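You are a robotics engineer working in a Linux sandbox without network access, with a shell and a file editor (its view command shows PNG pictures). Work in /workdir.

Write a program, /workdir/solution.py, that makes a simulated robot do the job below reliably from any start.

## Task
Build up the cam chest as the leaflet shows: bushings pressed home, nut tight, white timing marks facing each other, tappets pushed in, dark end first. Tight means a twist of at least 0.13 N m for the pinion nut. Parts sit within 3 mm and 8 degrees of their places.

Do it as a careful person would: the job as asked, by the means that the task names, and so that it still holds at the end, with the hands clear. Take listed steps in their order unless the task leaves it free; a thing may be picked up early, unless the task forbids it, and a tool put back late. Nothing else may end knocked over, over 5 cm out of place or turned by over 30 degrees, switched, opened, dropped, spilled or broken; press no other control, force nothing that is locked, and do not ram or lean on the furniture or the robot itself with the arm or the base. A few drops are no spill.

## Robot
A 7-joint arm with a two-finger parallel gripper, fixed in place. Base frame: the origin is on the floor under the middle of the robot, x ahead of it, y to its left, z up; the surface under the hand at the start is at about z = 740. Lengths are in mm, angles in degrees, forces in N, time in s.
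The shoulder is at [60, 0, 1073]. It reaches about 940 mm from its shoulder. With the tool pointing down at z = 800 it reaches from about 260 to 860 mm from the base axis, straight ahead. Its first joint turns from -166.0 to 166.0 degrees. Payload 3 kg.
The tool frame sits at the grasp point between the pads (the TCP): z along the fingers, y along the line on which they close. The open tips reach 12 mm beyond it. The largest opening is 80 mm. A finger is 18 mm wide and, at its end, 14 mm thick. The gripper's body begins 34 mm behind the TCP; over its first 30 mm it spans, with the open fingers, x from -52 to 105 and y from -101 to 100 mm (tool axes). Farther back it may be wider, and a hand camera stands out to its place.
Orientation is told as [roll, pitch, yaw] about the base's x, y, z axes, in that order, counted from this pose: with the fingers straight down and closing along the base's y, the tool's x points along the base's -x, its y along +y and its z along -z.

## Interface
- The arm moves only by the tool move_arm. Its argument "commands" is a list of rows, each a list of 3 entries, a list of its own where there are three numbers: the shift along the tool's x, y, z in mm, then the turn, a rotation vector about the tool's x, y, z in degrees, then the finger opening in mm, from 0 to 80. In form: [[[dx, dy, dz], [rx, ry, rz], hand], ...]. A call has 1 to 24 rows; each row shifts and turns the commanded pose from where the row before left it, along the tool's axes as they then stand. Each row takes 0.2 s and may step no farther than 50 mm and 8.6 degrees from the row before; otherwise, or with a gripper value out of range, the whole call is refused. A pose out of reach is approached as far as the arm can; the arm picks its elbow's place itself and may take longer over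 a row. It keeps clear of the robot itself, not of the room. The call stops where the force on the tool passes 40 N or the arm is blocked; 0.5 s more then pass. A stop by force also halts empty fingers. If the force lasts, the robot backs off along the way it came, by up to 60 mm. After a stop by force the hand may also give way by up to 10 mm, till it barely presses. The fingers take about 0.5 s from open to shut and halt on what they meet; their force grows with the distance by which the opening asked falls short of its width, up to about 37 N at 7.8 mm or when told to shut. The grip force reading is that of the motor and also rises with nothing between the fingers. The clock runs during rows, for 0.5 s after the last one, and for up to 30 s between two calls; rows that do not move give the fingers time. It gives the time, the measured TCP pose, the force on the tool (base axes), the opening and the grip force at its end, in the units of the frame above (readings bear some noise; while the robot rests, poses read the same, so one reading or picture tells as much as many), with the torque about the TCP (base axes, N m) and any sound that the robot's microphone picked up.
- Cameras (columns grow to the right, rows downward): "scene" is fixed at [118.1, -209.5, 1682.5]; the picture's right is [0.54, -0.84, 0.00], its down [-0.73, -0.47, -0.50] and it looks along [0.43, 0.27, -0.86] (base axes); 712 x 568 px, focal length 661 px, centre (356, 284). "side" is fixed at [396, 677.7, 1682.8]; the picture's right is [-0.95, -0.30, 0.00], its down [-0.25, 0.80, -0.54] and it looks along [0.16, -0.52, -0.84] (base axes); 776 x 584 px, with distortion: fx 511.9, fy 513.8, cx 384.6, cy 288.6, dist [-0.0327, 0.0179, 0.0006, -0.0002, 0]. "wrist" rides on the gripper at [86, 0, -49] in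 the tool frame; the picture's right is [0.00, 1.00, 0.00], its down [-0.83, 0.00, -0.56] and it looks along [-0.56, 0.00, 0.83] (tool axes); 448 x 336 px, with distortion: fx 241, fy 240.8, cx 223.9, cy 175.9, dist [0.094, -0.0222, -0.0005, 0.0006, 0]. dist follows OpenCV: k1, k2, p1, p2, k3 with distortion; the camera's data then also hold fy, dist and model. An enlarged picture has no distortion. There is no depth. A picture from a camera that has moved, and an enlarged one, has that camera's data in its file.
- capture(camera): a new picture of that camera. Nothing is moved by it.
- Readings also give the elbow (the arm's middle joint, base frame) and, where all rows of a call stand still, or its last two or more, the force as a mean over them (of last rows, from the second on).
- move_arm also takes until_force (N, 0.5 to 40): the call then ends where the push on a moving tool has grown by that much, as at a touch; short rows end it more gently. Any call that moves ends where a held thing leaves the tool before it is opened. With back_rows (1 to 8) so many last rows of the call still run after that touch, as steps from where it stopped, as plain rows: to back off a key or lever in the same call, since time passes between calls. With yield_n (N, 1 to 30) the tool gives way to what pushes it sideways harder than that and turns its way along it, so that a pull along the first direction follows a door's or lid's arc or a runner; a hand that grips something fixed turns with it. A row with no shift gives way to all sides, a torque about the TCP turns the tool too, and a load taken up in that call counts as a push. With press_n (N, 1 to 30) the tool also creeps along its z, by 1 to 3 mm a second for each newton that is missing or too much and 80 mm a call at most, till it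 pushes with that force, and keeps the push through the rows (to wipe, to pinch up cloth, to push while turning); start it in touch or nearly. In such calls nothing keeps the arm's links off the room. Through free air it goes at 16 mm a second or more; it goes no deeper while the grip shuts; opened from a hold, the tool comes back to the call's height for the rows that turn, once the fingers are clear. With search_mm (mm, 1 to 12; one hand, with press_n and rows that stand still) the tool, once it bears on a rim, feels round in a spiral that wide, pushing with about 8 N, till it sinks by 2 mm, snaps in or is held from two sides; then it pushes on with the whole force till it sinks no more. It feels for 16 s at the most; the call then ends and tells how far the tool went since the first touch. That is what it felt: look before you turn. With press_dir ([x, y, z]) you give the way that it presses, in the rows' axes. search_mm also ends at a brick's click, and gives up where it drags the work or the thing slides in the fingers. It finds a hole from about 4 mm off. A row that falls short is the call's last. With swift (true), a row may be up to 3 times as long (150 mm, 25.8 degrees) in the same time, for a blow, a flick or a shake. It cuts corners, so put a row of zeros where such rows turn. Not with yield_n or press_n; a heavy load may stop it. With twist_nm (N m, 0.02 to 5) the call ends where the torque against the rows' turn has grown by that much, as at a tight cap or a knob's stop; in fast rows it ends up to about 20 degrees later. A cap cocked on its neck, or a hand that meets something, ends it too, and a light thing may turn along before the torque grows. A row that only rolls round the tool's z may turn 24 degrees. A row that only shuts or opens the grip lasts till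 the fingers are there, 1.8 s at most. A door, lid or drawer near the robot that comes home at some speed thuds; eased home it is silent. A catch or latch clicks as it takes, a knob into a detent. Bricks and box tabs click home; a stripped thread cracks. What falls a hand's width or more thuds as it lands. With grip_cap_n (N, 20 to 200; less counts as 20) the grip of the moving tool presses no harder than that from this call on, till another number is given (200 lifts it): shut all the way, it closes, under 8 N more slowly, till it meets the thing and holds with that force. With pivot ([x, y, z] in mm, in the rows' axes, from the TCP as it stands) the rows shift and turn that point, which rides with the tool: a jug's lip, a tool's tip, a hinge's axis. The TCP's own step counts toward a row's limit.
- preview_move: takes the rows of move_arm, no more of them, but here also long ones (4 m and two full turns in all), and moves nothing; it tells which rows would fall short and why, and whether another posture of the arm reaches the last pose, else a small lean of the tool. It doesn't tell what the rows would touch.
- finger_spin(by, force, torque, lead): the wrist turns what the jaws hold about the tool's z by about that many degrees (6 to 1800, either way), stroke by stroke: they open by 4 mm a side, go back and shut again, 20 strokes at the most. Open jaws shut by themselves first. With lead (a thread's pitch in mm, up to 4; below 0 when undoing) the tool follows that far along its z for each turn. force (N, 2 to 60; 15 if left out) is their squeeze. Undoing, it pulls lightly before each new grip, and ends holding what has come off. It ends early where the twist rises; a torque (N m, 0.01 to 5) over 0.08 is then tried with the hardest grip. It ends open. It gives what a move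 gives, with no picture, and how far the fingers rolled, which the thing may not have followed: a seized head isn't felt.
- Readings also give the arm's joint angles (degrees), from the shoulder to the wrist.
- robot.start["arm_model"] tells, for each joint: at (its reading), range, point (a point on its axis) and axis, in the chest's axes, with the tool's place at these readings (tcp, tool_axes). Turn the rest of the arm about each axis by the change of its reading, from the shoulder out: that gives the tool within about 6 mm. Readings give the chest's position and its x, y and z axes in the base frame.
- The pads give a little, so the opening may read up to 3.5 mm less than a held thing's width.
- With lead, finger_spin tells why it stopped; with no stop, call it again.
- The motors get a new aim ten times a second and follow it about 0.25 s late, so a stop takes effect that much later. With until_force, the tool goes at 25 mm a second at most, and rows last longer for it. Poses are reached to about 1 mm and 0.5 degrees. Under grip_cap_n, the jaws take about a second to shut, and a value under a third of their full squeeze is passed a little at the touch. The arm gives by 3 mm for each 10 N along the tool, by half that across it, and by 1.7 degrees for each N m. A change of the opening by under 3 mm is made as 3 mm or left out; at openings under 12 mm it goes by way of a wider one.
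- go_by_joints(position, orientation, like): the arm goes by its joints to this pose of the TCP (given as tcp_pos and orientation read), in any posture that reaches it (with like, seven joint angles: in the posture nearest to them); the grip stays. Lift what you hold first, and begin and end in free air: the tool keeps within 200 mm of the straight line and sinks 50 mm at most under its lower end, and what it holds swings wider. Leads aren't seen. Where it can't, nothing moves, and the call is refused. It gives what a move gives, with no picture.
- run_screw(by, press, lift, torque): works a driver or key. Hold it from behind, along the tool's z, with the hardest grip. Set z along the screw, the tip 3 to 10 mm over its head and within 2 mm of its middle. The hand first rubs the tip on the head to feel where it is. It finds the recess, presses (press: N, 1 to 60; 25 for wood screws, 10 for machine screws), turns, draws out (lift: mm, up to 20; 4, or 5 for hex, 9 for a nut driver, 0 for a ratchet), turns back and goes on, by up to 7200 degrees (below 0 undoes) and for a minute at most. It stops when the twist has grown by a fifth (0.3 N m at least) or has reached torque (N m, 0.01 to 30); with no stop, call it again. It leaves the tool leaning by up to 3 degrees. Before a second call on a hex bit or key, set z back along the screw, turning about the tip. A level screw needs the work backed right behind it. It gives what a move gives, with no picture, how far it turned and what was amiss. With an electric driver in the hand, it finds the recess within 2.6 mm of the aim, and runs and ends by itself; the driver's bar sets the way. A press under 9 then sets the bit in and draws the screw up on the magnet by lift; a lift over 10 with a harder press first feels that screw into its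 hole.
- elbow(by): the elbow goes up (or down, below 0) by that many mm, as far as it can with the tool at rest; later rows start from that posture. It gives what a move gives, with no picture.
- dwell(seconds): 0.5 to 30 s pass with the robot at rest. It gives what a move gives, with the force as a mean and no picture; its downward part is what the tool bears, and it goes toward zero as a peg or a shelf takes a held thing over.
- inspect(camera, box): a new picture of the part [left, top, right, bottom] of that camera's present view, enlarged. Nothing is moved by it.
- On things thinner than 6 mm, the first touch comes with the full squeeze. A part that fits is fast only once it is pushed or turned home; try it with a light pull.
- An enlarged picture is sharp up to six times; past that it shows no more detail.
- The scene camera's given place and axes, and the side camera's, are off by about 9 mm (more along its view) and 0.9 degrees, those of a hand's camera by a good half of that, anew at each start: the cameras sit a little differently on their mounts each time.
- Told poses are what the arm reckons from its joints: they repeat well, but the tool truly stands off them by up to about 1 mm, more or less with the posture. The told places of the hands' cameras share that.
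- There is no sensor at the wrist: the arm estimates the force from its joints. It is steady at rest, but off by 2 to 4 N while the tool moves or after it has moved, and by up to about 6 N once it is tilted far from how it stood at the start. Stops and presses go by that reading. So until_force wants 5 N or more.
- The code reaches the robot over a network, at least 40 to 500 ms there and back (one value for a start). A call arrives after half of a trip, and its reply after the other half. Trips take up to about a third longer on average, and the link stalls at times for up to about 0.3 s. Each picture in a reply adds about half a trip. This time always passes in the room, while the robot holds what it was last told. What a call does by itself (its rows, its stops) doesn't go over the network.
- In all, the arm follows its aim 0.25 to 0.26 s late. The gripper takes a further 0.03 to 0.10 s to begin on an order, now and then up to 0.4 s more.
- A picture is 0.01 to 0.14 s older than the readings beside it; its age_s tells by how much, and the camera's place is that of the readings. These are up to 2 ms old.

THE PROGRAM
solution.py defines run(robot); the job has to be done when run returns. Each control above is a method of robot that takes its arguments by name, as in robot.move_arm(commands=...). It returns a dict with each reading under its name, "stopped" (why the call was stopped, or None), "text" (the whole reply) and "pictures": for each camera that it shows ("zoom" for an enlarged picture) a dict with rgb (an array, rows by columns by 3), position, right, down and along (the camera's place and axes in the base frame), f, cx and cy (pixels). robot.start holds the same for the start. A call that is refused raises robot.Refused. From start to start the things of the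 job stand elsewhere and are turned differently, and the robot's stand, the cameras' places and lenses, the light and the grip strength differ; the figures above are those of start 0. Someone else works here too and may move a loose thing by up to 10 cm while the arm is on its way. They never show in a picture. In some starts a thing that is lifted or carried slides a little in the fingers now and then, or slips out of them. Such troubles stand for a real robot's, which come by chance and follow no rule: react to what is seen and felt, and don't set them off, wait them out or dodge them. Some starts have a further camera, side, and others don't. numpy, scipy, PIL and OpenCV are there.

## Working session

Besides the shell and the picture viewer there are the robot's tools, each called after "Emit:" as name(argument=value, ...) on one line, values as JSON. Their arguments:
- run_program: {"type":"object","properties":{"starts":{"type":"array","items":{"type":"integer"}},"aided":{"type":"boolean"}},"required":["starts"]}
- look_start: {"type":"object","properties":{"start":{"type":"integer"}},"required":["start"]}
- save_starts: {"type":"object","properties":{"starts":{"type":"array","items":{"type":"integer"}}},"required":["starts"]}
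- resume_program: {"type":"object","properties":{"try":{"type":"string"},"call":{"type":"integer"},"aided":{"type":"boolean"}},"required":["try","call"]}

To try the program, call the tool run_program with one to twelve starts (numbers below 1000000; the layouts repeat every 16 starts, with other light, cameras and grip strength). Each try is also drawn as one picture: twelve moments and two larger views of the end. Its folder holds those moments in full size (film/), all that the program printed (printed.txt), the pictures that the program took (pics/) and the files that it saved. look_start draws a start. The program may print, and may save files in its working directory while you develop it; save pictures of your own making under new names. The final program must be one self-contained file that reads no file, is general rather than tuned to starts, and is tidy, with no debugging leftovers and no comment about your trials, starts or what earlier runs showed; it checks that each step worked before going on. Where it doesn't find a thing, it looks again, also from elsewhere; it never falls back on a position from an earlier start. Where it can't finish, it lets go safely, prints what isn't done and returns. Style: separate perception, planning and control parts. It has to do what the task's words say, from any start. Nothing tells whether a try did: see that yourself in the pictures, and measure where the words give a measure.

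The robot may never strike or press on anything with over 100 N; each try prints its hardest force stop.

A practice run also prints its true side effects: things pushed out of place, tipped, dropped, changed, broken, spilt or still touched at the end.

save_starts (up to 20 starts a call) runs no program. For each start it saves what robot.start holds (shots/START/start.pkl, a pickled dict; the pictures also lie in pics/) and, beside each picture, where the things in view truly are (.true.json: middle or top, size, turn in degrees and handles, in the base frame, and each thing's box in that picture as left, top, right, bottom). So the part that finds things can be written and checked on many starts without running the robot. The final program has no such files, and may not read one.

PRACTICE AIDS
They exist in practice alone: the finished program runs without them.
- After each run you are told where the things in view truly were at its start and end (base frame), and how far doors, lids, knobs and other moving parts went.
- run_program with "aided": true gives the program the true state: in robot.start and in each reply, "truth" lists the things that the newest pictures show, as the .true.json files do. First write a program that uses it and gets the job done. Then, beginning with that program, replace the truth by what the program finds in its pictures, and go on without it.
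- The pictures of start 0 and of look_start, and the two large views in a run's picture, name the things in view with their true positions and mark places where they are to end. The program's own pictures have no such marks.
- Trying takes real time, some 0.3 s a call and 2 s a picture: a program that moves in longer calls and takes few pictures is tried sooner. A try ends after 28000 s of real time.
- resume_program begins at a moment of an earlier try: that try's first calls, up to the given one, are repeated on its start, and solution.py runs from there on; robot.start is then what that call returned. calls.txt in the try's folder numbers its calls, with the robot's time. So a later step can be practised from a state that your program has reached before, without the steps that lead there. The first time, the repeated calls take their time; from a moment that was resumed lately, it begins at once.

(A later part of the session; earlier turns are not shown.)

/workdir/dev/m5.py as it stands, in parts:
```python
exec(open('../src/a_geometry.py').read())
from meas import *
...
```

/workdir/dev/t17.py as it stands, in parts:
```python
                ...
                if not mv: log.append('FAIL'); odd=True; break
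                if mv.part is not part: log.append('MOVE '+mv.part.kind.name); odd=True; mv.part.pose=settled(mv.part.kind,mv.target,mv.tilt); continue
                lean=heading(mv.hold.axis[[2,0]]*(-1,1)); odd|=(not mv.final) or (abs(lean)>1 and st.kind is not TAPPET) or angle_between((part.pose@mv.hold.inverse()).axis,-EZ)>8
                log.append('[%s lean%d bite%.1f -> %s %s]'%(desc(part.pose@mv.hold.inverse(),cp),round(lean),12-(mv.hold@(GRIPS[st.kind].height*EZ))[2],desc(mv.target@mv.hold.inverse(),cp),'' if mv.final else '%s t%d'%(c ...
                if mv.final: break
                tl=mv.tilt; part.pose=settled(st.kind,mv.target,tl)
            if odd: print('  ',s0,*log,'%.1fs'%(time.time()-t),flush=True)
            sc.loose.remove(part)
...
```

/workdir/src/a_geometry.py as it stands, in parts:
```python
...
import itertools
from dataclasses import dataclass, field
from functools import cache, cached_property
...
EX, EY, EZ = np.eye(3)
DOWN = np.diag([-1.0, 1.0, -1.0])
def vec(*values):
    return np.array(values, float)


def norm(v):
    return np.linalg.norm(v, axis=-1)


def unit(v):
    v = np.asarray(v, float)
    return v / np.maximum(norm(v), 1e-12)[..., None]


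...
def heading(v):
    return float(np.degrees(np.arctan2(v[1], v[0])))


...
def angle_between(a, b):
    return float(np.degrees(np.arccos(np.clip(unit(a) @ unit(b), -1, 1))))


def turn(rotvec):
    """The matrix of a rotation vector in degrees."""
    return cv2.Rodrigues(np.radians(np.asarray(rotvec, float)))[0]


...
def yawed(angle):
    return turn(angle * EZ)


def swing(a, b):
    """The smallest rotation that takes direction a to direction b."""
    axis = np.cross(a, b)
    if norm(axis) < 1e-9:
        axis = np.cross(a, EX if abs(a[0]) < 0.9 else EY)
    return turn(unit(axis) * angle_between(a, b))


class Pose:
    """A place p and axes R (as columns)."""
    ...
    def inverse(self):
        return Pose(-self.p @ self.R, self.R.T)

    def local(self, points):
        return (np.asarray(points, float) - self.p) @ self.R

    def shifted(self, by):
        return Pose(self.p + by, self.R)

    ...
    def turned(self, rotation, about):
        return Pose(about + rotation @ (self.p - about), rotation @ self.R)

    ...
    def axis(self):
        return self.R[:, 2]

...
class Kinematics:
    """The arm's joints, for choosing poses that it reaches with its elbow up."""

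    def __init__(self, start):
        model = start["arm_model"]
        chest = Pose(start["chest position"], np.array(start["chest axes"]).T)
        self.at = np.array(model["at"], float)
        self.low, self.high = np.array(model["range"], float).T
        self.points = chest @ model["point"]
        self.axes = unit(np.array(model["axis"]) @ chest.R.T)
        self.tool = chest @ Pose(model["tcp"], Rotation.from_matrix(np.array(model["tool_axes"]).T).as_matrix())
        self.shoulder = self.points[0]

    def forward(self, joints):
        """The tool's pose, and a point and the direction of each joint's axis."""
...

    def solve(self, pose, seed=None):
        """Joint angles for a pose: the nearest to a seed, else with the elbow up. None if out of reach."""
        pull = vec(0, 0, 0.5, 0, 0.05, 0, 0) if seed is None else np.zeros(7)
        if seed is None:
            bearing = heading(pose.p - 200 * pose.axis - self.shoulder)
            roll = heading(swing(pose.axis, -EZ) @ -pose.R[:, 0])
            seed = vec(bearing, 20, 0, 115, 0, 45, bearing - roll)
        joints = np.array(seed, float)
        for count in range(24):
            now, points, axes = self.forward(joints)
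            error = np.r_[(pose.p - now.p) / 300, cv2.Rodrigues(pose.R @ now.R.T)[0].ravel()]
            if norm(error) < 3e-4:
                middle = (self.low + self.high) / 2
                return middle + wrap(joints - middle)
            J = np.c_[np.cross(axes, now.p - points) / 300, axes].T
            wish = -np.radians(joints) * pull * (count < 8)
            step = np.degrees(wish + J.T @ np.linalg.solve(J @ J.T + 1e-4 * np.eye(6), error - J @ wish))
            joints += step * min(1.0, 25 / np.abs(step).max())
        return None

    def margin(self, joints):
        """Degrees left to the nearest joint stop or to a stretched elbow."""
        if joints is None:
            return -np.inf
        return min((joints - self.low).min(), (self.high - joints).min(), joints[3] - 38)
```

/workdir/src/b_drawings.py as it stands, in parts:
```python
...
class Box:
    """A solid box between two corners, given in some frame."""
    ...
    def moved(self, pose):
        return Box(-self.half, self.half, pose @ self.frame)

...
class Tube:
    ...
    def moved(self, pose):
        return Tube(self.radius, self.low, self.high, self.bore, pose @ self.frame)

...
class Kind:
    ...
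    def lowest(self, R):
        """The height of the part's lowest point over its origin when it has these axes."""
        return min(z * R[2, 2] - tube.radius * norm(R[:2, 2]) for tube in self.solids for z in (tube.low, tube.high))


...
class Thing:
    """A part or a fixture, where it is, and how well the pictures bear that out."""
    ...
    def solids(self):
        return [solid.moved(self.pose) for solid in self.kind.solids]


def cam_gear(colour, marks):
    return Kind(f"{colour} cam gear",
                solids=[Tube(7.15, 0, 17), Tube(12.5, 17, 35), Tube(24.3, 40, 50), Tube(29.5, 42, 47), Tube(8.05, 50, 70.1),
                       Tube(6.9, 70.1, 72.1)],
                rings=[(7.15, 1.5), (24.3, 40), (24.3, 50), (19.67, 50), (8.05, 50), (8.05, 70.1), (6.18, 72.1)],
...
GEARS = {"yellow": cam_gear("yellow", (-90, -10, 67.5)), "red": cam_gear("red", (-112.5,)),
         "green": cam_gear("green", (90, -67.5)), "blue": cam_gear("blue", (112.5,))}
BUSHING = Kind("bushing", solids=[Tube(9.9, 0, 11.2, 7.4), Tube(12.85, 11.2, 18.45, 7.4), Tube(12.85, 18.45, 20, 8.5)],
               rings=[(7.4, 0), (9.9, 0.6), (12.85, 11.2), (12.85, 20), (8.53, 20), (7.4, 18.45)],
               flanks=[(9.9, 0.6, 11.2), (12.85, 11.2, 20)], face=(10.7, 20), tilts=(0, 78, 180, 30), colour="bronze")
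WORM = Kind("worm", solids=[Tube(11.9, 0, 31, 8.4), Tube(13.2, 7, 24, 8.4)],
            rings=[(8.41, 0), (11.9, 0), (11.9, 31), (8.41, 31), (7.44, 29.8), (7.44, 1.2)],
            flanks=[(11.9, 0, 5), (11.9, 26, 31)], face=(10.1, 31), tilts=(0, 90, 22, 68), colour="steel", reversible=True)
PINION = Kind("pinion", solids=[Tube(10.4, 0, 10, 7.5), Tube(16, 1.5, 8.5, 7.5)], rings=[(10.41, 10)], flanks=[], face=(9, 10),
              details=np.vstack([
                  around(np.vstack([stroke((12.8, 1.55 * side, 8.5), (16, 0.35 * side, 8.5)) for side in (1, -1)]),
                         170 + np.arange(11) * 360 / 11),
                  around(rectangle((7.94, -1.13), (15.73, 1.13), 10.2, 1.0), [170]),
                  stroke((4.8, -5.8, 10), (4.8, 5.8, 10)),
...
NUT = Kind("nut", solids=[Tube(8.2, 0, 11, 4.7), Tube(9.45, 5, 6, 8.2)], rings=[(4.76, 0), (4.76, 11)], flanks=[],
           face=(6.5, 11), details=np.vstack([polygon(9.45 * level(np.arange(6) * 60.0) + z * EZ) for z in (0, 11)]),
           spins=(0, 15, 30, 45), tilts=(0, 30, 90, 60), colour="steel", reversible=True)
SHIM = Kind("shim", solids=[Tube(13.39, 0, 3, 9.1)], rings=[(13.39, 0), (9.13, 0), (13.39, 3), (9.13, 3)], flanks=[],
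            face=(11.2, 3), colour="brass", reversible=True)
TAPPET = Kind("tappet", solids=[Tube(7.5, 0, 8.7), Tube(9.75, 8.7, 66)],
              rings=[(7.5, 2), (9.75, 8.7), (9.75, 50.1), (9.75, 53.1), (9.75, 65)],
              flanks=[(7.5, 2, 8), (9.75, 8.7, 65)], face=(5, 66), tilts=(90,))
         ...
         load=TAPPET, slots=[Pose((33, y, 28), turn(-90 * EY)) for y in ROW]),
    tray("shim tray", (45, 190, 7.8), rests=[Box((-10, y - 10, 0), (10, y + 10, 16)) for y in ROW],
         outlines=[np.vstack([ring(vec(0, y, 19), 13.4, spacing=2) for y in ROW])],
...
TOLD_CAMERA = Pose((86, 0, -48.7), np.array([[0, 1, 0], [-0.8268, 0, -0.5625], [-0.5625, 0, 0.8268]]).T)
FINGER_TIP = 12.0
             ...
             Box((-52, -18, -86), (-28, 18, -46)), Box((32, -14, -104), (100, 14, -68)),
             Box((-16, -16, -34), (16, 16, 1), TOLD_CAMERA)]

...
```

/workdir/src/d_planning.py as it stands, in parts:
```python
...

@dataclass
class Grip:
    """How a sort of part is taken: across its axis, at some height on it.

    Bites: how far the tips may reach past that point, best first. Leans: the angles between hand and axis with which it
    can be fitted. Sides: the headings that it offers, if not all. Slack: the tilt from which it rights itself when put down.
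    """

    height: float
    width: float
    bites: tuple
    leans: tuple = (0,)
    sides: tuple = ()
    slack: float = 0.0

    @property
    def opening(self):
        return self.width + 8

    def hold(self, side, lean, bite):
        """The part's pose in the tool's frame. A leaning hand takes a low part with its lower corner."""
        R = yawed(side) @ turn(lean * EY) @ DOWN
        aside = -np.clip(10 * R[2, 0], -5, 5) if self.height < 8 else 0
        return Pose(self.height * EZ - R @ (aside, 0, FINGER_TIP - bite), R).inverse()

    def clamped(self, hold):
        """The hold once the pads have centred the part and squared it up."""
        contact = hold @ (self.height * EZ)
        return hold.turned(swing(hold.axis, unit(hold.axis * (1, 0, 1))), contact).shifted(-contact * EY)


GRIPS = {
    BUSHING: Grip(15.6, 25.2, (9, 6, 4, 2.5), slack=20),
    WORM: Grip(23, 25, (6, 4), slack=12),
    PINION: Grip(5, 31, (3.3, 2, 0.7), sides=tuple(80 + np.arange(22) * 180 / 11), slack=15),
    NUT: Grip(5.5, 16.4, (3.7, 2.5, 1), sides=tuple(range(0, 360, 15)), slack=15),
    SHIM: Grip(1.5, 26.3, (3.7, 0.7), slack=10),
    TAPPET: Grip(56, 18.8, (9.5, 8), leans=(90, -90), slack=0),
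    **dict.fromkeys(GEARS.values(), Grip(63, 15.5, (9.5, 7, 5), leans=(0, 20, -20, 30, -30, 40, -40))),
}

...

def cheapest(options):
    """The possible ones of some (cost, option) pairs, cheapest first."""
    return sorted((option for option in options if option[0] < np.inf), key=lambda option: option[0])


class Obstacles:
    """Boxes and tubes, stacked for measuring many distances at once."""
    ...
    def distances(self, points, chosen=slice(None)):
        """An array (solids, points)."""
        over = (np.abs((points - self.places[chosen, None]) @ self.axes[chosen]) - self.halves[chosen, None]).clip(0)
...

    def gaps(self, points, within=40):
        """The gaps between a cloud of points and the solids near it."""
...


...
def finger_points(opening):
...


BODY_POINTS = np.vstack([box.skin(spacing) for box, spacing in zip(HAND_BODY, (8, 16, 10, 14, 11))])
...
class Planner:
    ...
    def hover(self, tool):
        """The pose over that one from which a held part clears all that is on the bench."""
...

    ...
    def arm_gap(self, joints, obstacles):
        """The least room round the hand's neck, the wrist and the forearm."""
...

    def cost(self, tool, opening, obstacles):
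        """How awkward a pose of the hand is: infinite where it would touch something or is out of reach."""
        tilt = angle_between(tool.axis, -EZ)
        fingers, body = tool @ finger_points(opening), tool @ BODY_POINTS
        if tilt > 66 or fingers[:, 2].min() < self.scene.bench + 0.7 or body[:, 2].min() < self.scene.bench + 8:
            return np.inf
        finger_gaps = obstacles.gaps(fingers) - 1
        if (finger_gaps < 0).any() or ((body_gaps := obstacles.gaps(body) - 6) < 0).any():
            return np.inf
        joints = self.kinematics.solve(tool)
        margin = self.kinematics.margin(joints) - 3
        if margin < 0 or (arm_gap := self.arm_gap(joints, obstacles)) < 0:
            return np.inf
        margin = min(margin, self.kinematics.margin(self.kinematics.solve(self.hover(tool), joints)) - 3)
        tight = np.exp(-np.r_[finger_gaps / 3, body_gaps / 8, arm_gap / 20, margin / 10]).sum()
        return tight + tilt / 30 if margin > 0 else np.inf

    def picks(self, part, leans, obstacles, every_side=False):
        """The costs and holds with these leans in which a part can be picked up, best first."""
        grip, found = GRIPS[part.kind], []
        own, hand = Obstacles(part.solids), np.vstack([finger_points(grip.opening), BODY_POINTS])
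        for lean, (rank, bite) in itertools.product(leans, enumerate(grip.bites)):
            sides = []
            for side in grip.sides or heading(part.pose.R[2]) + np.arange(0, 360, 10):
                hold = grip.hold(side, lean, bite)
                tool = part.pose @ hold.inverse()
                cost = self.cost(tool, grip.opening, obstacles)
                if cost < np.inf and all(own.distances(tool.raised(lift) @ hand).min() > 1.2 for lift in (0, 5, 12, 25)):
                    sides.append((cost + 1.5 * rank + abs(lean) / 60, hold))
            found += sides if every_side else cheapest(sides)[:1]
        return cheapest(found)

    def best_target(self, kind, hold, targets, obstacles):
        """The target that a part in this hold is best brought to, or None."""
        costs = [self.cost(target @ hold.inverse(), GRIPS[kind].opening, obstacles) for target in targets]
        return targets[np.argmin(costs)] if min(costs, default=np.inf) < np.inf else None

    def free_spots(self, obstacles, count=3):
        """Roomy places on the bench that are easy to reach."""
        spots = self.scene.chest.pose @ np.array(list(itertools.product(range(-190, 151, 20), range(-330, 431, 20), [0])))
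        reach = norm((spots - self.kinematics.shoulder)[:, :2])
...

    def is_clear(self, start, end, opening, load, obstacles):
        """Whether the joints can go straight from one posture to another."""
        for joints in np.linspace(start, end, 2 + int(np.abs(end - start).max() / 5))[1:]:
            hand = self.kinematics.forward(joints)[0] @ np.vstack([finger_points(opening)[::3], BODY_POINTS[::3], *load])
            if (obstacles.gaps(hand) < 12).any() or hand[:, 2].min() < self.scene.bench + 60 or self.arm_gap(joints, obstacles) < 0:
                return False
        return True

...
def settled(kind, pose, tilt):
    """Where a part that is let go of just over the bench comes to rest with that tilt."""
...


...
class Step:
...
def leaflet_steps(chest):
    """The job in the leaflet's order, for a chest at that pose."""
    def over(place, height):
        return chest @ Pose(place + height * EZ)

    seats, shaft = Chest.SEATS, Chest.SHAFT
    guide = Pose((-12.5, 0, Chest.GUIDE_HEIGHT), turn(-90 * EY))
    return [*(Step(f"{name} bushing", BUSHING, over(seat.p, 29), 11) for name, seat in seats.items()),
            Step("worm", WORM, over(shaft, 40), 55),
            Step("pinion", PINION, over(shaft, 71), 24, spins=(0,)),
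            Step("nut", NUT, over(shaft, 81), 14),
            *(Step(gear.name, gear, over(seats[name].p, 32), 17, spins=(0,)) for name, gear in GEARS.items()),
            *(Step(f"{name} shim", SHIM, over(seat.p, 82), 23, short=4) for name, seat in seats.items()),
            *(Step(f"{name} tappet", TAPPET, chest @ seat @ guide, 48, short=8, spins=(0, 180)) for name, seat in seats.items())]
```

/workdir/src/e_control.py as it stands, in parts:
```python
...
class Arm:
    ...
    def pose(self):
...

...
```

View /tmp/v.png

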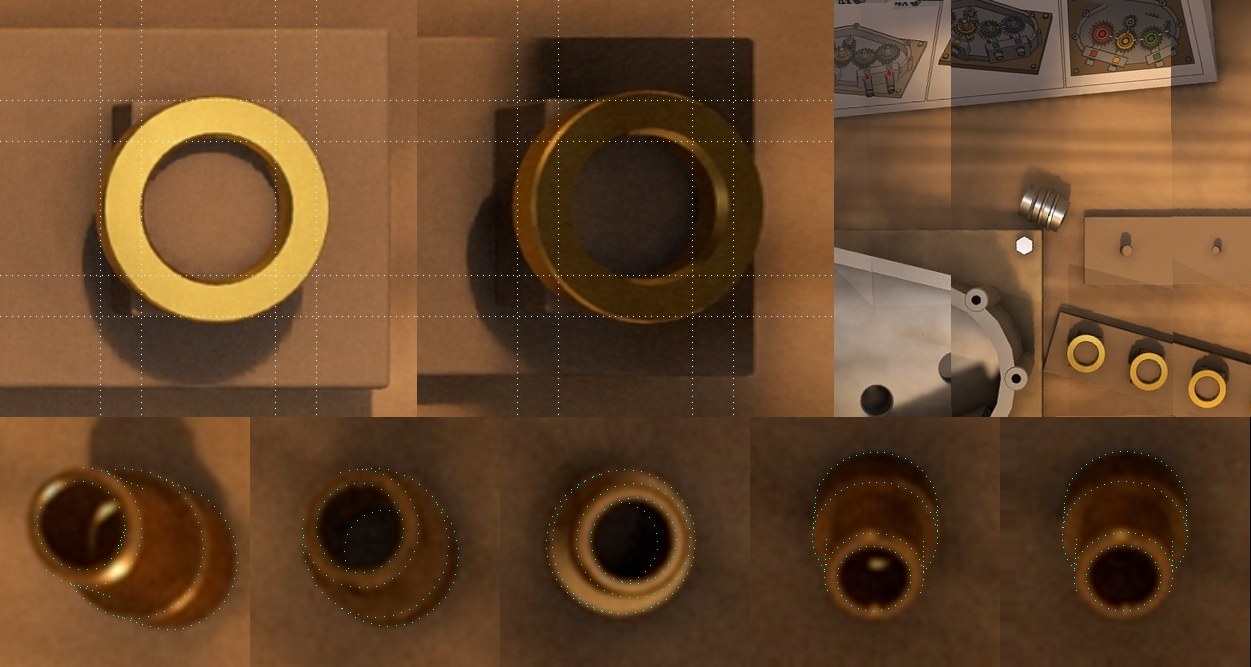

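```bash
cd /workdir; python3 - <<'E'
s=open('src/d_planning.py').read()
i=s.index("@dataclass\nclass Grip:"); j=s.index("def cheapest(")
s=s[:i]+'''@dataclass
class Grip:
    """How a sort of part is taken: across its axis at some height on it, or else by its two ends.

    Bites: how far the tips may reach past that point, best first. Leans: the angles between hand and axis with which it
    can be fitted. Sides: the headings that it offers, if not all. Slack: the tilt from which it rights itself when put down.
    """

    height: float
    width: float
    bites: tuple
    leans: tuple = (0,)
    sides: tuple = ()
    slack: float = 0.0
    play: float = 8.0
    endwise: bool = False

    @property
    def opening(self):
        return self.width + self.play

    @property
    def point(self):
        return self.height * EZ

    def tool_on(self, part, side, lean, bite):
        """The tool's pose for this grip. A leaning hand takes a low part with its lower corner."""
        R = part.pose.R @ yawed(side) @ turn(lean * (EX if self.endwise else EY)) @ DOWN
        is_low = (part.pose.R @ self.point)[2] - part.kind.lowest(part.pose.R) < 8
        return Pose(part.pose @ self.point - R @ (-np.clip(10 * R[2, 0], -5, 5) * is_low, 0, FINGER_TIP - bite), R)

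    def clamped(self, hold):
        """A part's pose in the tool's frame once the pads have centred it and squared it up."""
        contact, squared = hold @ self.point, unit(hold.axis * ((0, 1, 0) if self.endwise else (1, 0, 1)))
        return hold.turned(swing(hold.axis, squared), contact).shifted(-contact * EY)


GRIPS = {
    BUSHING: [Grip(15.6, 24.8, (9, 6, 4, 2.5, 0.5), slack=26), Grip(10, 19.5, (6, 2), slack=15, endwise=True)],
    WORM: [Grip(23, 25, (6, 4), slack=15), Grip(15.5, 30.5, (6, 2), slack=15, endwise=True)],
    PINION: [Grip(5, 30.5, (3.3, 2, 0.7), sides=tuple(80 + np.arange(22) * 180 / 11), slack=20)],
    NUT: [Grip(5.5, 16.6, (3.7, 2.5, 1), sides=tuple(range(0, 360, 15)), slack=20)],
    SHIM: [Grip(1.5, 26, (3.7, 0.7), slack=10, play=5)],
    TAPPET: [Grip(56, 18.5, (9.5, 8), leans=(90, -90))],
    **dict.fromkeys(GEARS.values(), [Grip(63, 15.5, (9.5, 7, 5), leans=(0, 20, -20, 30, -30, 40, -40))]),
}


@dataclass
class Move:
    """Take a part with the tool at some pose, and let go of it at the target: in its place, or on the bench with some tilt."""

    part: Thing
    grip: Grip
    tool: Pose
    target: Pose = None
    tilt: float = None

    @property
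    def hold(self):
        return self.tool.inverse() @ self.part.pose

    @property
    def final(self):
        return self.tilt is None


def backed_off(tool):
    """The pose from which the fingers go in over a part."""
    return tool.shifted(-28 * tool.axis)


'''+s[j:]
i=s.index("    def cost(self"); j=s.index("    def is_clear(")
s=s[:i]+'''    def cost(self, tool, opening, obstacles):
        """How awkward a pose of the hand is: infinite where it would touch something or is out of reach."""
        if tool.axis[2] > -0.4 or self.kinematics.is_too_far(tool):
            return np.inf
        fingers, body = tool @ finger_points(opening), tool @ BODY_POINTS
        if fingers[:, 2].min() < self.scene.bench + 0.7 or body[:, 2].min() < self.scene.bench + 6:
            return np.inf
        finger_gaps = obstacles.gaps(fingers) - 1
        if (finger_gaps < 0).any() or ((body_gaps := obstacles.gaps(body) - 6) < 0).any():
            return np.inf
        joints = self.kinematics.solve(tool)
        margin = self.kinematics.margin(joints) - 3
        if margin < 0 or (arm_gap := self.arm_gap(joints, obstacles)) < 0:
            return np.inf
        margin = min(margin, self.kinematics.margin(self.kinematics.solve(self.hover(tool), joints)) - 3)
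        tight = np.exp(-np.r_[finger_gaps / 3, body_gaps / 8, arm_gap / 20, margin / 10]).sum()
        return tight + angle_between(tool.axis, -EZ) / 30 if margin > 0 else np.inf

    def pick_cost(self, move, obstacles):
        """Like `cost`, but the way in and the shutting fingers have to be clear too."""
        grip, tool = move.grip, move.tool
        cost = self.cost(tool, grip.opening, obstacles)
        if cost == np.inf or (obstacles.gaps(tool @ finger_points(grip.width)) < 1).any():
            return np.inf
        own, hand = Obstacles(move.part.solids), tool @ np.vstack([finger_points(grip.opening), BODY_POINTS])
        if any(own.distances(hand - back * tool.axis).min() < 1.2 for back in (0, 6, 14)):
            return np.inf
        return cost + 0.2 * self.cost(backed_off(tool), grip.opening, obstacles)

    def picks(self, part, grip, leans, obstacles, every_side=False):
        """The costs and ways to pick a part up with these leans, best first."""
        found = []
        for lean in leans:
            sides = [side for side in grip.sides or heading(part.pose.R[2]) + np.arange(0, 360, 10)
                     if grip.tool_on(part, side, lean, 0).axis[2] < -0.4]
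            for rank, bite in enumerate(grip.bites):
                moves = [Move(part, grip, grip.tool_on(part, side, lean, bite)) for side in sides]
                options = cheapest((self.pick_cost(move, obstacles) + 1.5 * rank + abs(lean) / 60, move) for move in moves)
                found += options if every_side else options[:1]
        return cheapest(found)

    def best_target(self, hold, opening, targets, obstacles):
        """The target that a part in this hold is best brought to, or None."""
        options = cheapest((self.cost(target @ hold.inverse(), opening, obstacles), target) for target in targets)
        return options[0][1] if options else None

    def free_spots(self, obstacles, count=3):
        """Roomy places on the bench that are easy to reach."""
        spots = self.scene.chest.pose @ np.array(list(itertools.product(range(-190, 151, 20), range(-330, 431, 20), [0])))
        reach = norm((spots - self.kinematics.shoulder)[:, :2])
        worth = obstacles.distances(spots + 10 * EZ).min(0).clip(0, 110) - 0.3 * (np.abs(reach - 500) - 70).clip(0)
        found = []
        for _ in range(count):
            found.append(spots[worth.argmax()])
            worth[norm(spots - found[-1]) < 90] = -np.inf
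        return found

    def put_downs(self, move, tilt, spots, obstacles):
        """The costs and ways to end a move on one of the spots, so that the part settles with that tilt."""
        kind, grip, hold = move.part.kind, move.grip, move.hold
        pitches = sorted(range(-60, 61), key=abs)
        misses = [abs(angle_between(turn(pitch * EY) @ DOWN @ hold.axis, EZ) - tilt) for pitch in pitches]
        options = {next(((pitch, miss) for pitch, miss in zip(pitches, misses) if miss <= 0.6 + share * grip.slack), None)
                   for share in (0, 0.4, 0.7, 1)} - {None}
        found = []
        for (pitch, miss), spot, yaw in itertools.product(options, spots, range(0, 360, 30)):
            R = yawed(yaw) @ turn(pitch * EY) @ DOWN @ hold.R
            target = Pose(spot - R @ kind.middle * (1, 1, 0) + (0.5 - kind.lowest(R)) * EZ, R)
            found.append((self.cost(target @ hold.inverse(), grip.opening, obstacles) + miss / 12, replace(move, target=target, tilt=tilt)))
        return cheapest(found)

    def fitting(self, part, goals, obstacles):
        """A move that takes a part straight to one of the goals, or None."""
        grip = GRIPS[part.kind][0]
        for lean in grip.leans:
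            for _, move in self.picks(part, grip, [lean], obstacles, every_side=len(goals) == 1):
                if target := self.best_target(move.hold, grip.opening, goals, obstacles):
                    return replace(move, target=target)
        return None

    def next_move(self, part, goals, ignored=None):
        """The next move on a part's way to one of the goals, or None."""
        kind, obstacles = part.kind, Obstacles(self.scene.solids(but=(part, ignored)))
        spots = self.free_spots(obstacles)

        @cache
        def all_picks(thing, grip):
            leans = (90, -90) if grip.endwise else range(-180, 180, 5)
            return cheapest(pick for way in thing.ways_round() for pick in self.picks(way, grip, leans, obstacles))

        def shifts(thing, grip, tilt):
            options = ([(cost + more, shift) for more, shift in self.put_downs(move, tilt, spots, obstacles)]
                       for cost, move in all_picks(thing, grip))
            return [move for _, move in cheapest(sum(itertools.islice(filter(None, options), 5), []))]

        def standing_up(thing):
            return next(iter(shifts(thing, GRIPS[kind][0], kind.tilts[0])), None)

        def laying_down(thing):
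            for move in (move for grip in GRIPS[kind] for move in shifts(thing, grip, kind.tilts[:2][-1])[:8]):
                laid = Thing(kind, settled(kind, move.target, move.tilt))
                if self.fitting(laid, goals, obstacles) or standing_up(laid):
                    return move
            return None

        topples = GRIPS[kind][0].slack == 0 and part.pose.axis[2] < 0.9
        first, second = (laying_down, standing_up) if topples else (standing_up, laying_down)
        return self.fitting(part, goals, obstacles) or first(part) or second(part)

    def plan(self, part, goals):
        """The part's next move, else a move that takes a neighbour out of its way, else None."""
        if move := self.next_move(part, goals):
            return move
        for other in sorted(self.scene.loose, key=lambda other: norm(other.middle - part.middle))[1:4]:
            if norm(other.middle - part.middle) < 170 and self.next_move(part, goals, other) and (move := self.next_move(other, [])):
                return move
        return None

'''+s[j:]
s=s.replace("@dataclass\nclass Grip:","@dataclass(frozen=True)\nclass Grip:")
s=s.replace("over(seat.p, 29), 11)","over(seat.p, 28.6), 11.4, short=0.8)").replace("over(seats[name].p, 32), 17,","over(seats[name].p, 31.4), 17.2,").replace("over(seat.p, 82), 23","over(seat.p, 81.5), 22").replace("short=8, spins=(0, 180))","short=8)")
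open('src/d_planning.py','w').write(s)

s=open('src/a_geometry.py').read()
s=s.replace("import dataclass, field","import dataclass, field, replace")
s=s.replace('''        self.shoulder = self.points[0]
''','''        self.shoulder, self.wrist = self.points[0], self.tool.local(self.points[5])
        self.span = norm(self.forward(vec(0, 0, 0, self.STRETCHED, 0, 0, 0))[1][5] - self.shoulder)
''').replace('''with its elbow up."""
''','''with its elbow up."""

    STRETCHED = 38.0
''').replace("joints[3] - 38)","joints[3] - self.STRETCHED)")
s=s.replace('''    def solve(self, pose''','''    def is_too_far(self, pose):
        """Whether the wrist would be out of reach, however the last joint were turned."""
        shoulder = pose.local(self.shoulder)
        return np.hypot(norm(shoulder[:2]) - norm(self.wrist[:2]), shoulder[2] - self.wrist[2]) > self.span

    def solve(self, pose''')
open('src/a_geometry.py','w').write(s)

s=open('src/b_drawings.py').read()
s=s.replace("rests=[Box((-10, y - 10, 0), (10, y + 10, 16))","rests=[Box((-13, y - 9, 0), (13, y + 9, 16))")
s=s.replace("Box((-16, -16, -34), (16, 16, 1), TOLD_CAMERA)","Box((-15, -13, -33), (15, 13, -4), TOLD_CAMERA)")
s=s.replace('''        return [solid.moved(self.pose) for solid in self.kind.solids]
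''','''        return [solid.moved(self.pose) for solid in self.kind.solids]

    def ways_round(self):
        """The part itself and, if its ends are alike, the same part counted from its other end; the more upright first."""
        reversed_part = replace(self, pose=self.pose @ Pose(self.kind.length * EZ, turn(180 * EX)))
        return sorted([self, reversed_part], key=lambda way: -way.pose.axis[2]) if self.kind.reversible else [self]
''')
open('src/b_drawings.py','w').write(s)
s=open('dev/t17.py').read()
s=s.replace("if mv.part is not part: log.append('MOVE '+mv.part.kind.name); odd=True; mv.part.pose=","if norm(mv.part.middle-part.middle)>1: log.append('MOVE '+mv.part.kind.name); odd=True; min(sc.loose,key=lambda p:norm(p.middle-mv.part.middle)).pose=").replace("GRIPS[st.kind].height*EZ","mv.grip.point").replace("'[%s lean%d","'[%s '+'END'*mv.grip.endwise+'lean%d").replace("log.append('[%s '+'END'*mv.grip.endwise+'lean%d bite%.1f -> %s %s]'%","log.append('END'*mv.grip.endwise+'[%s lean%d bite%.1f -> %s %s]'%")
s=s.replace("if odd: print","if odd and (len(log)>2 or 'FAIL' in log or time.time()-t>8 or st.kind in (TAPPET,SHIM)): print")
open('dev/t17.py','w').write(s)
E
cd dev; export OMP_NUM_THREADS=1; (timeout 500 python3 -u t17.py 0 1 2 3 4 5 6 7 > /tmp/a.txt 2>&1 &) ; timeout 500 python3 -u t17.py 8 9 10 11 12 13 14 15 > /tmp/b.txt 2>&1; sleep 45; cat /tmp/a.txt /tmp/b.txt | tr '\n' '~' | sed 's/~   total/ total/g' | tr '~' '\n'
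```

```text
== 0
   green bushing at [235. 395.  10.] tilt 0 r886 MOVE green cam gear [tilt40 yaw-155 lean40 bite4.0 -> tilt39 yaw-59 [-190. -110.] t0] [tilt0 yaw-10 lean0 bite2.5 -> tilt0 yaw3 ] 18.1s
   red shim at [  36. -206.   17.] tilt 0 r572 [tilt39 yaw-20 lean40 bite0.7 -> tilt32 yaw120 [-190.  390.] t6] [tilt0 yaw0 lean0 bite0.7 -> tilt0 yaw79 ] 5.9s
   red tappet at [ -66. -212.   27.] tilt 90 r475 FAIL 2.1s
   yellow tappet at [ -59. -257.   27.] tilt 89 r497 FAIL 1.5s
   green tappet at [ -52. -303.   27.] tilt 89 r522 FAIL 1.0s
   blue tappet at [ -46. -348.   27.] tilt 90 r550 FAIL 0.5s total 37
== 1
   red shim at [  -8. -222.   17.] tilt 0 r550 [tilt30 yaw-33 lean30 bite0.7 -> tilt23 yaw120 [-190.  430.] t6] [tilt0 yaw-6 lean0 bite0.7 -> tilt0 yaw80 ] 5.9s
   red tappet at [-116. -200.   27.] tilt 89 r442 FAIL 2.1s
   yellow tappet at [-128. -245.   27.] tilt 89 r452 FAIL 1.5s
   green tappet at [-139. -289.   26.] tilt 89 r466 FAIL 0.9s
   blue tappet at [-150. -334.   26.] tilt 90 r484 FAIL 0.5s total 21
== 2
   red shim at [ -17. -194.   17.] tilt 0 r518 FAIL 17.3s
   red tappet at [-143. -170.   27.] tilt 90 r389 FAIL 1.9s
   yellow tappet at [-151. -215.   27.] tilt 90 r396 FAIL 1.4s
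   green tappet at [-159. -260.   26.] tilt 90 r408 FAIL 0.6s
   blue tappet at [-167. -306.   26.] tilt 90 r424 FAIL 0.4s total 36
== 3
   red shim at [  36. -206.   17.] tilt 0 r586 [tilt35 yaw-24 lean35 bite0.7 -> tilt27 yaw0 [-190.  370.] t6] [tilt0 yaw6 lean0 bite0.7 -> tilt0 yaw72 ] 5.3s
   red tappet at [ -44. -236.   27.] tilt 89 r522 FAIL 1.9s
   yellow tappet at [ -48. -282.   27.] tilt 89 r540 FAIL 1.4s
   green tappet at [ -51. -327.   27.] tilt 90 r560 FAIL 0.9s
   blue tappet at [ -54. -373.   27.] tilt 90 r584 FAIL 0.4s total 20
== 4
   red shim at [  36. -206.   18.] tilt 0 r638 [tilt29 yaw-26 lean30 bite0.7 -> tilt22 yaw-135 [-190. -330.] t6] [tilt0 yaw4 lean0 bite0.7 -> tilt0 yaw72 ] 5.3s
   red tappet at [ -47. -224.   27.] tilt 89 r573 FAIL 1.9s
   yellow tappet at [ -45. -270.   27.] tilt 90 r600 FAIL 1.4s
   green tappet at [ -43. -316.   27.] tilt 89 r629 FAIL 0.9s
   blue tappet at [ -41. -362.   26.] tilt 90 r660 FAIL 0.4s total 21
== 5
   red shim at [  36. -206.   17.] tilt 0 r650 [tilt30 yaw-26 lean30 bite0.7 -> tilt22 yaw-149 [-190. -330.] t6] [tilt0 yaw-2 lean0 bite0.7 -> tilt0 yaw81 ] 5.4s
   red tappet at [ -45. -206.   27.] tilt 90 r582 FAIL 2.0s
   yellow tappet at [ -45. -252.   27.] tilt 90 r609 FAIL 1.4s
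   green tappet at [ -45. -298.   27.] tilt 89 r639 FAIL 0.9s
   blue tappet at [ -45. -344.   27.] tilt 89 r671 FAIL 0.4s total 26
== 6
   red shim at [  36. -206.   17.] tilt 0 r660 FAIL 17.2s
   red tappet at [ -45. -206.   27.] tilt 89 r591 FAIL 1.9s
   yellow tappet at [ -45. -252.   27.] tilt 89 r617 FAIL 1.4s
   green tappet at [ -45. -298.   27.] tilt 89 r646 FAIL 0.9s
   blue tappet at [ -45. -344.   27.] tilt 89 r677 FAIL 0.4s total 31
== 7
   red shim at [  -7. -216.   17.] tilt 0 r533 [tilt24 yaw19 lean-25 bite0.7 -> tilt17 yaw-149 [-190.  410.] t6] [tilt0 yaw0 lean0 bite0.7 -> tilt0 yaw73 ] 5.2s
   red tappet at [-120. -111.   27.] tilt 90 r402 FAIL 2.0s
   yellow tappet at [-144. -149.   27.] tilt 89 r384 FAIL 1.5s
   green tappet at [-169. -188.   27.] tilt 90 r370 FAIL 0.6s
   blue tappet at [-194. -227.   27.] tilt 90 r361 FAIL 0.3s total 23
== 8
   red shim at [  28. -189.   18.] tilt 0 r589 FAIL 19.9s
   yellow shim at [  28. -234.   17.] tilt 0 r608 [tilt30 yaw-27 lean30 bite0.7 -> tilt23 yaw89 [-190.  430.] t6] [tilt0 yaw-15 lean0 bite0.7 -> tilt0 yaw36 ] 6.8s
   red tappet at [ -45. -206.   27.] tilt 89 r530 FAIL 2.1s
   yellow tappet at [ -45. -252.   27.] tilt 90 r552 FAIL 1.5s
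   green tappet at [ -45. -298.   27.] tilt 90 r576 FAIL 1.0s
   blue tappet at [ -45. -344.   27.] tilt 89 r604 FAIL 0.5s total 51
== 9
   red shim at [  36. -206.   17.] tilt 0 r649 FAIL 20.0s
   red tappet at [ -37. -181.   27.] tilt 90 r574 FAIL 2.3s
   yellow tappet at [ -38. -227.   27.] tilt 89 r599 FAIL 1.6s
   green tappet at [ -39. -273.   27.] tilt 90 r627 FAIL 1.0s
   blue tappet at [ -41. -319.   27.] tilt 89 r656 FAIL 0.4s total 36
== 10
   red shim at [  16. -203.   17.] tilt 0 r584 [tilt34 yaw-33 lean35 bite0.7 -> tilt27 yaw119 [-190.  410.] t6] [tilt0 yaw-9 lean0 bite0.7 -> tilt0 yaw79 ] 5.2s
   red tappet at [-128.  -99.   27.] tilt 90 r413 FAIL 2.0s
   yellow tappet at [-118. -144.   27.] tilt 90 r438 FAIL 1.5s
   green tappet at [-108. -189.   27.] tilt 90 r466 FAIL 1.0s
   blue tappet at [ -99. -234.   27.] tilt 90 r497 FAIL 0.4s total 18
== 11
   worm at [ 130. -151.   13.] tilt 90 r663 END[tilt0 yaw155 lean-16 bite2.0 -> tilt0 yaw0 [-190.  426.] t89] [tilt69 yaw-63 lean-45 bite6.0 -> tilt34 yaw-119 [-189.  413.] t10] [tilt0 yaw-17 lean0 bite6.0 -> tilt0 yaw142 ] 4.9s
   red shim at [  27. -181.   17.] tilt 0 r570 [tilt29 yaw-40 lean30 bite0.7 -> tilt22 yaw120 [-190.  410.] t6] [tilt0 yaw-8 lean0 bite0.7 -> tilt0 yaw76 ] 4.6s
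   yellow shim at [  14. -225.   17.] tilt 0 r572 [tilt25 yaw-39 lean25 bite0.7 -> tilt17 yaw0 [-190.  410.] t6] [tilt0 yaw0 lean0 bite0.7 -> tilt0 yaw36 ] 5.6s
   red tappet at [-164. -218.   27.] tilt 89 r407 FAIL 1.9s
   yellow tappet at [-153. -263.   28.] tilt 90 r440 FAIL 1.4s
   green tappet at [-143. -308.   27.] tilt 89 r474 FAIL 0.9s
   blue tappet at [-132. -353.   27.] tilt 90 r511 FAIL 0.4s total 30
== 12
   red shim at [  19. -197.   17.] tilt 0 r606 FAIL 19.7s
   yellow shim at [  22. -243.   17.] tilt 0 r630 [tilt20 yaw-19 lean20 bite0.7 -> tilt15 yaw30 [-190.  430.] t3] [tilt0 yaw-14 lean0 bite0.7 -> tilt0 yaw32 ] 6.6s
   red tappet at [ -62. -176.   27.] tilt 90 r524 FAIL 2.0s
   yellow tappet at [ -62. -222.   27.] tilt 89 r548 FAIL 1.4s
   green tappet at [ -62. -268.   27.] tilt 89 r575 FAIL 0.9s
   blue tappet at [ -61. -314.   27.] tilt 89 r604 FAIL 0.4s total 41
== 13
   red shim at [  36. -206.   17.] tilt 0 r603 [tilt40 yaw-28 lean40 bite0.7 -> tilt33 yaw90 [-190.  430.] t6] [tilt0 yaw-15 lean0 bite0.7 -> tilt0 yaw75 ] 5.2s
   red tappet at [ -37. -210.   27.] tilt 89 r539 FAIL 1.9s
   yellow tappet at [ -37. -256.   27.] tilt 89 r561 FAIL 1.4s
   green tappet at [ -37. -302.   27.] tilt 89 r585 FAIL 0.9s
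   blue tappet at [ -37. -348.   27.] tilt 89 r613 FAIL 0.4s total 25
== 14
   red shim at [  32. -189.   17.] tilt 0 r565 FAIL 16.8s
   yellow shim at [  33. -235.   17.] tilt 0 r577 [tilt29 yaw-24 lean30 bite0.7 -> tilt22 yaw119 [-190.  410.] t6] [tilt0 yaw0 lean0 bite0.7 -> tilt0 yaw34 ] 5.7s
   red tappet at [ -92. -246.   26.] tilt 90 r463 FAIL 1.1s
   yellow tappet at [ -79. -290.   27.] tilt 90 r493 FAIL 1.4s
   green tappet at [ -65. -334.   27.] tilt 89 r526 FAIL 0.9s
   blue tappet at [ -52. -379.   27.] tilt 89 r561 FAIL 0.4s total 36
== 15
   blue bushing at [131. 422.  10.] tilt 180 r760 [tilt24 yaw-56 lean155 bite0.5 -> tilt50 yaw150 [-198.  295.] t104] [tilt27 yaw-29 lean-50 bite9.0 -> tilt32 yaw120 [-188.  287.] t17] [tilt0 yaw-2 lean0 bite4.0 -> tilt0 yaw23 ] 8.9s
   red shim at [  22. -222.   17.] tilt 0 r597 [tilt30 yaw-150 lean30 bite0.7 -> tilt23 yaw90 [-190.  430.] t6] [tilt0 yaw-15 lean0 bite0.7 -> tilt0 yaw80 ] 4.9s
   red tappet at [ -84. -241.   27.] tilt 89 r513 FAIL 1.8s
   yellow tappet at [ -92. -287.   27.] tilt 90 r531 FAIL 1.4s
   green tappet at [-102. -332.   27.] tilt 89 r552 FAIL 0.9s
   blue tappet at [-111. -377.   28.] tilt 90 r576 FAIL 0.4s total 26
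```

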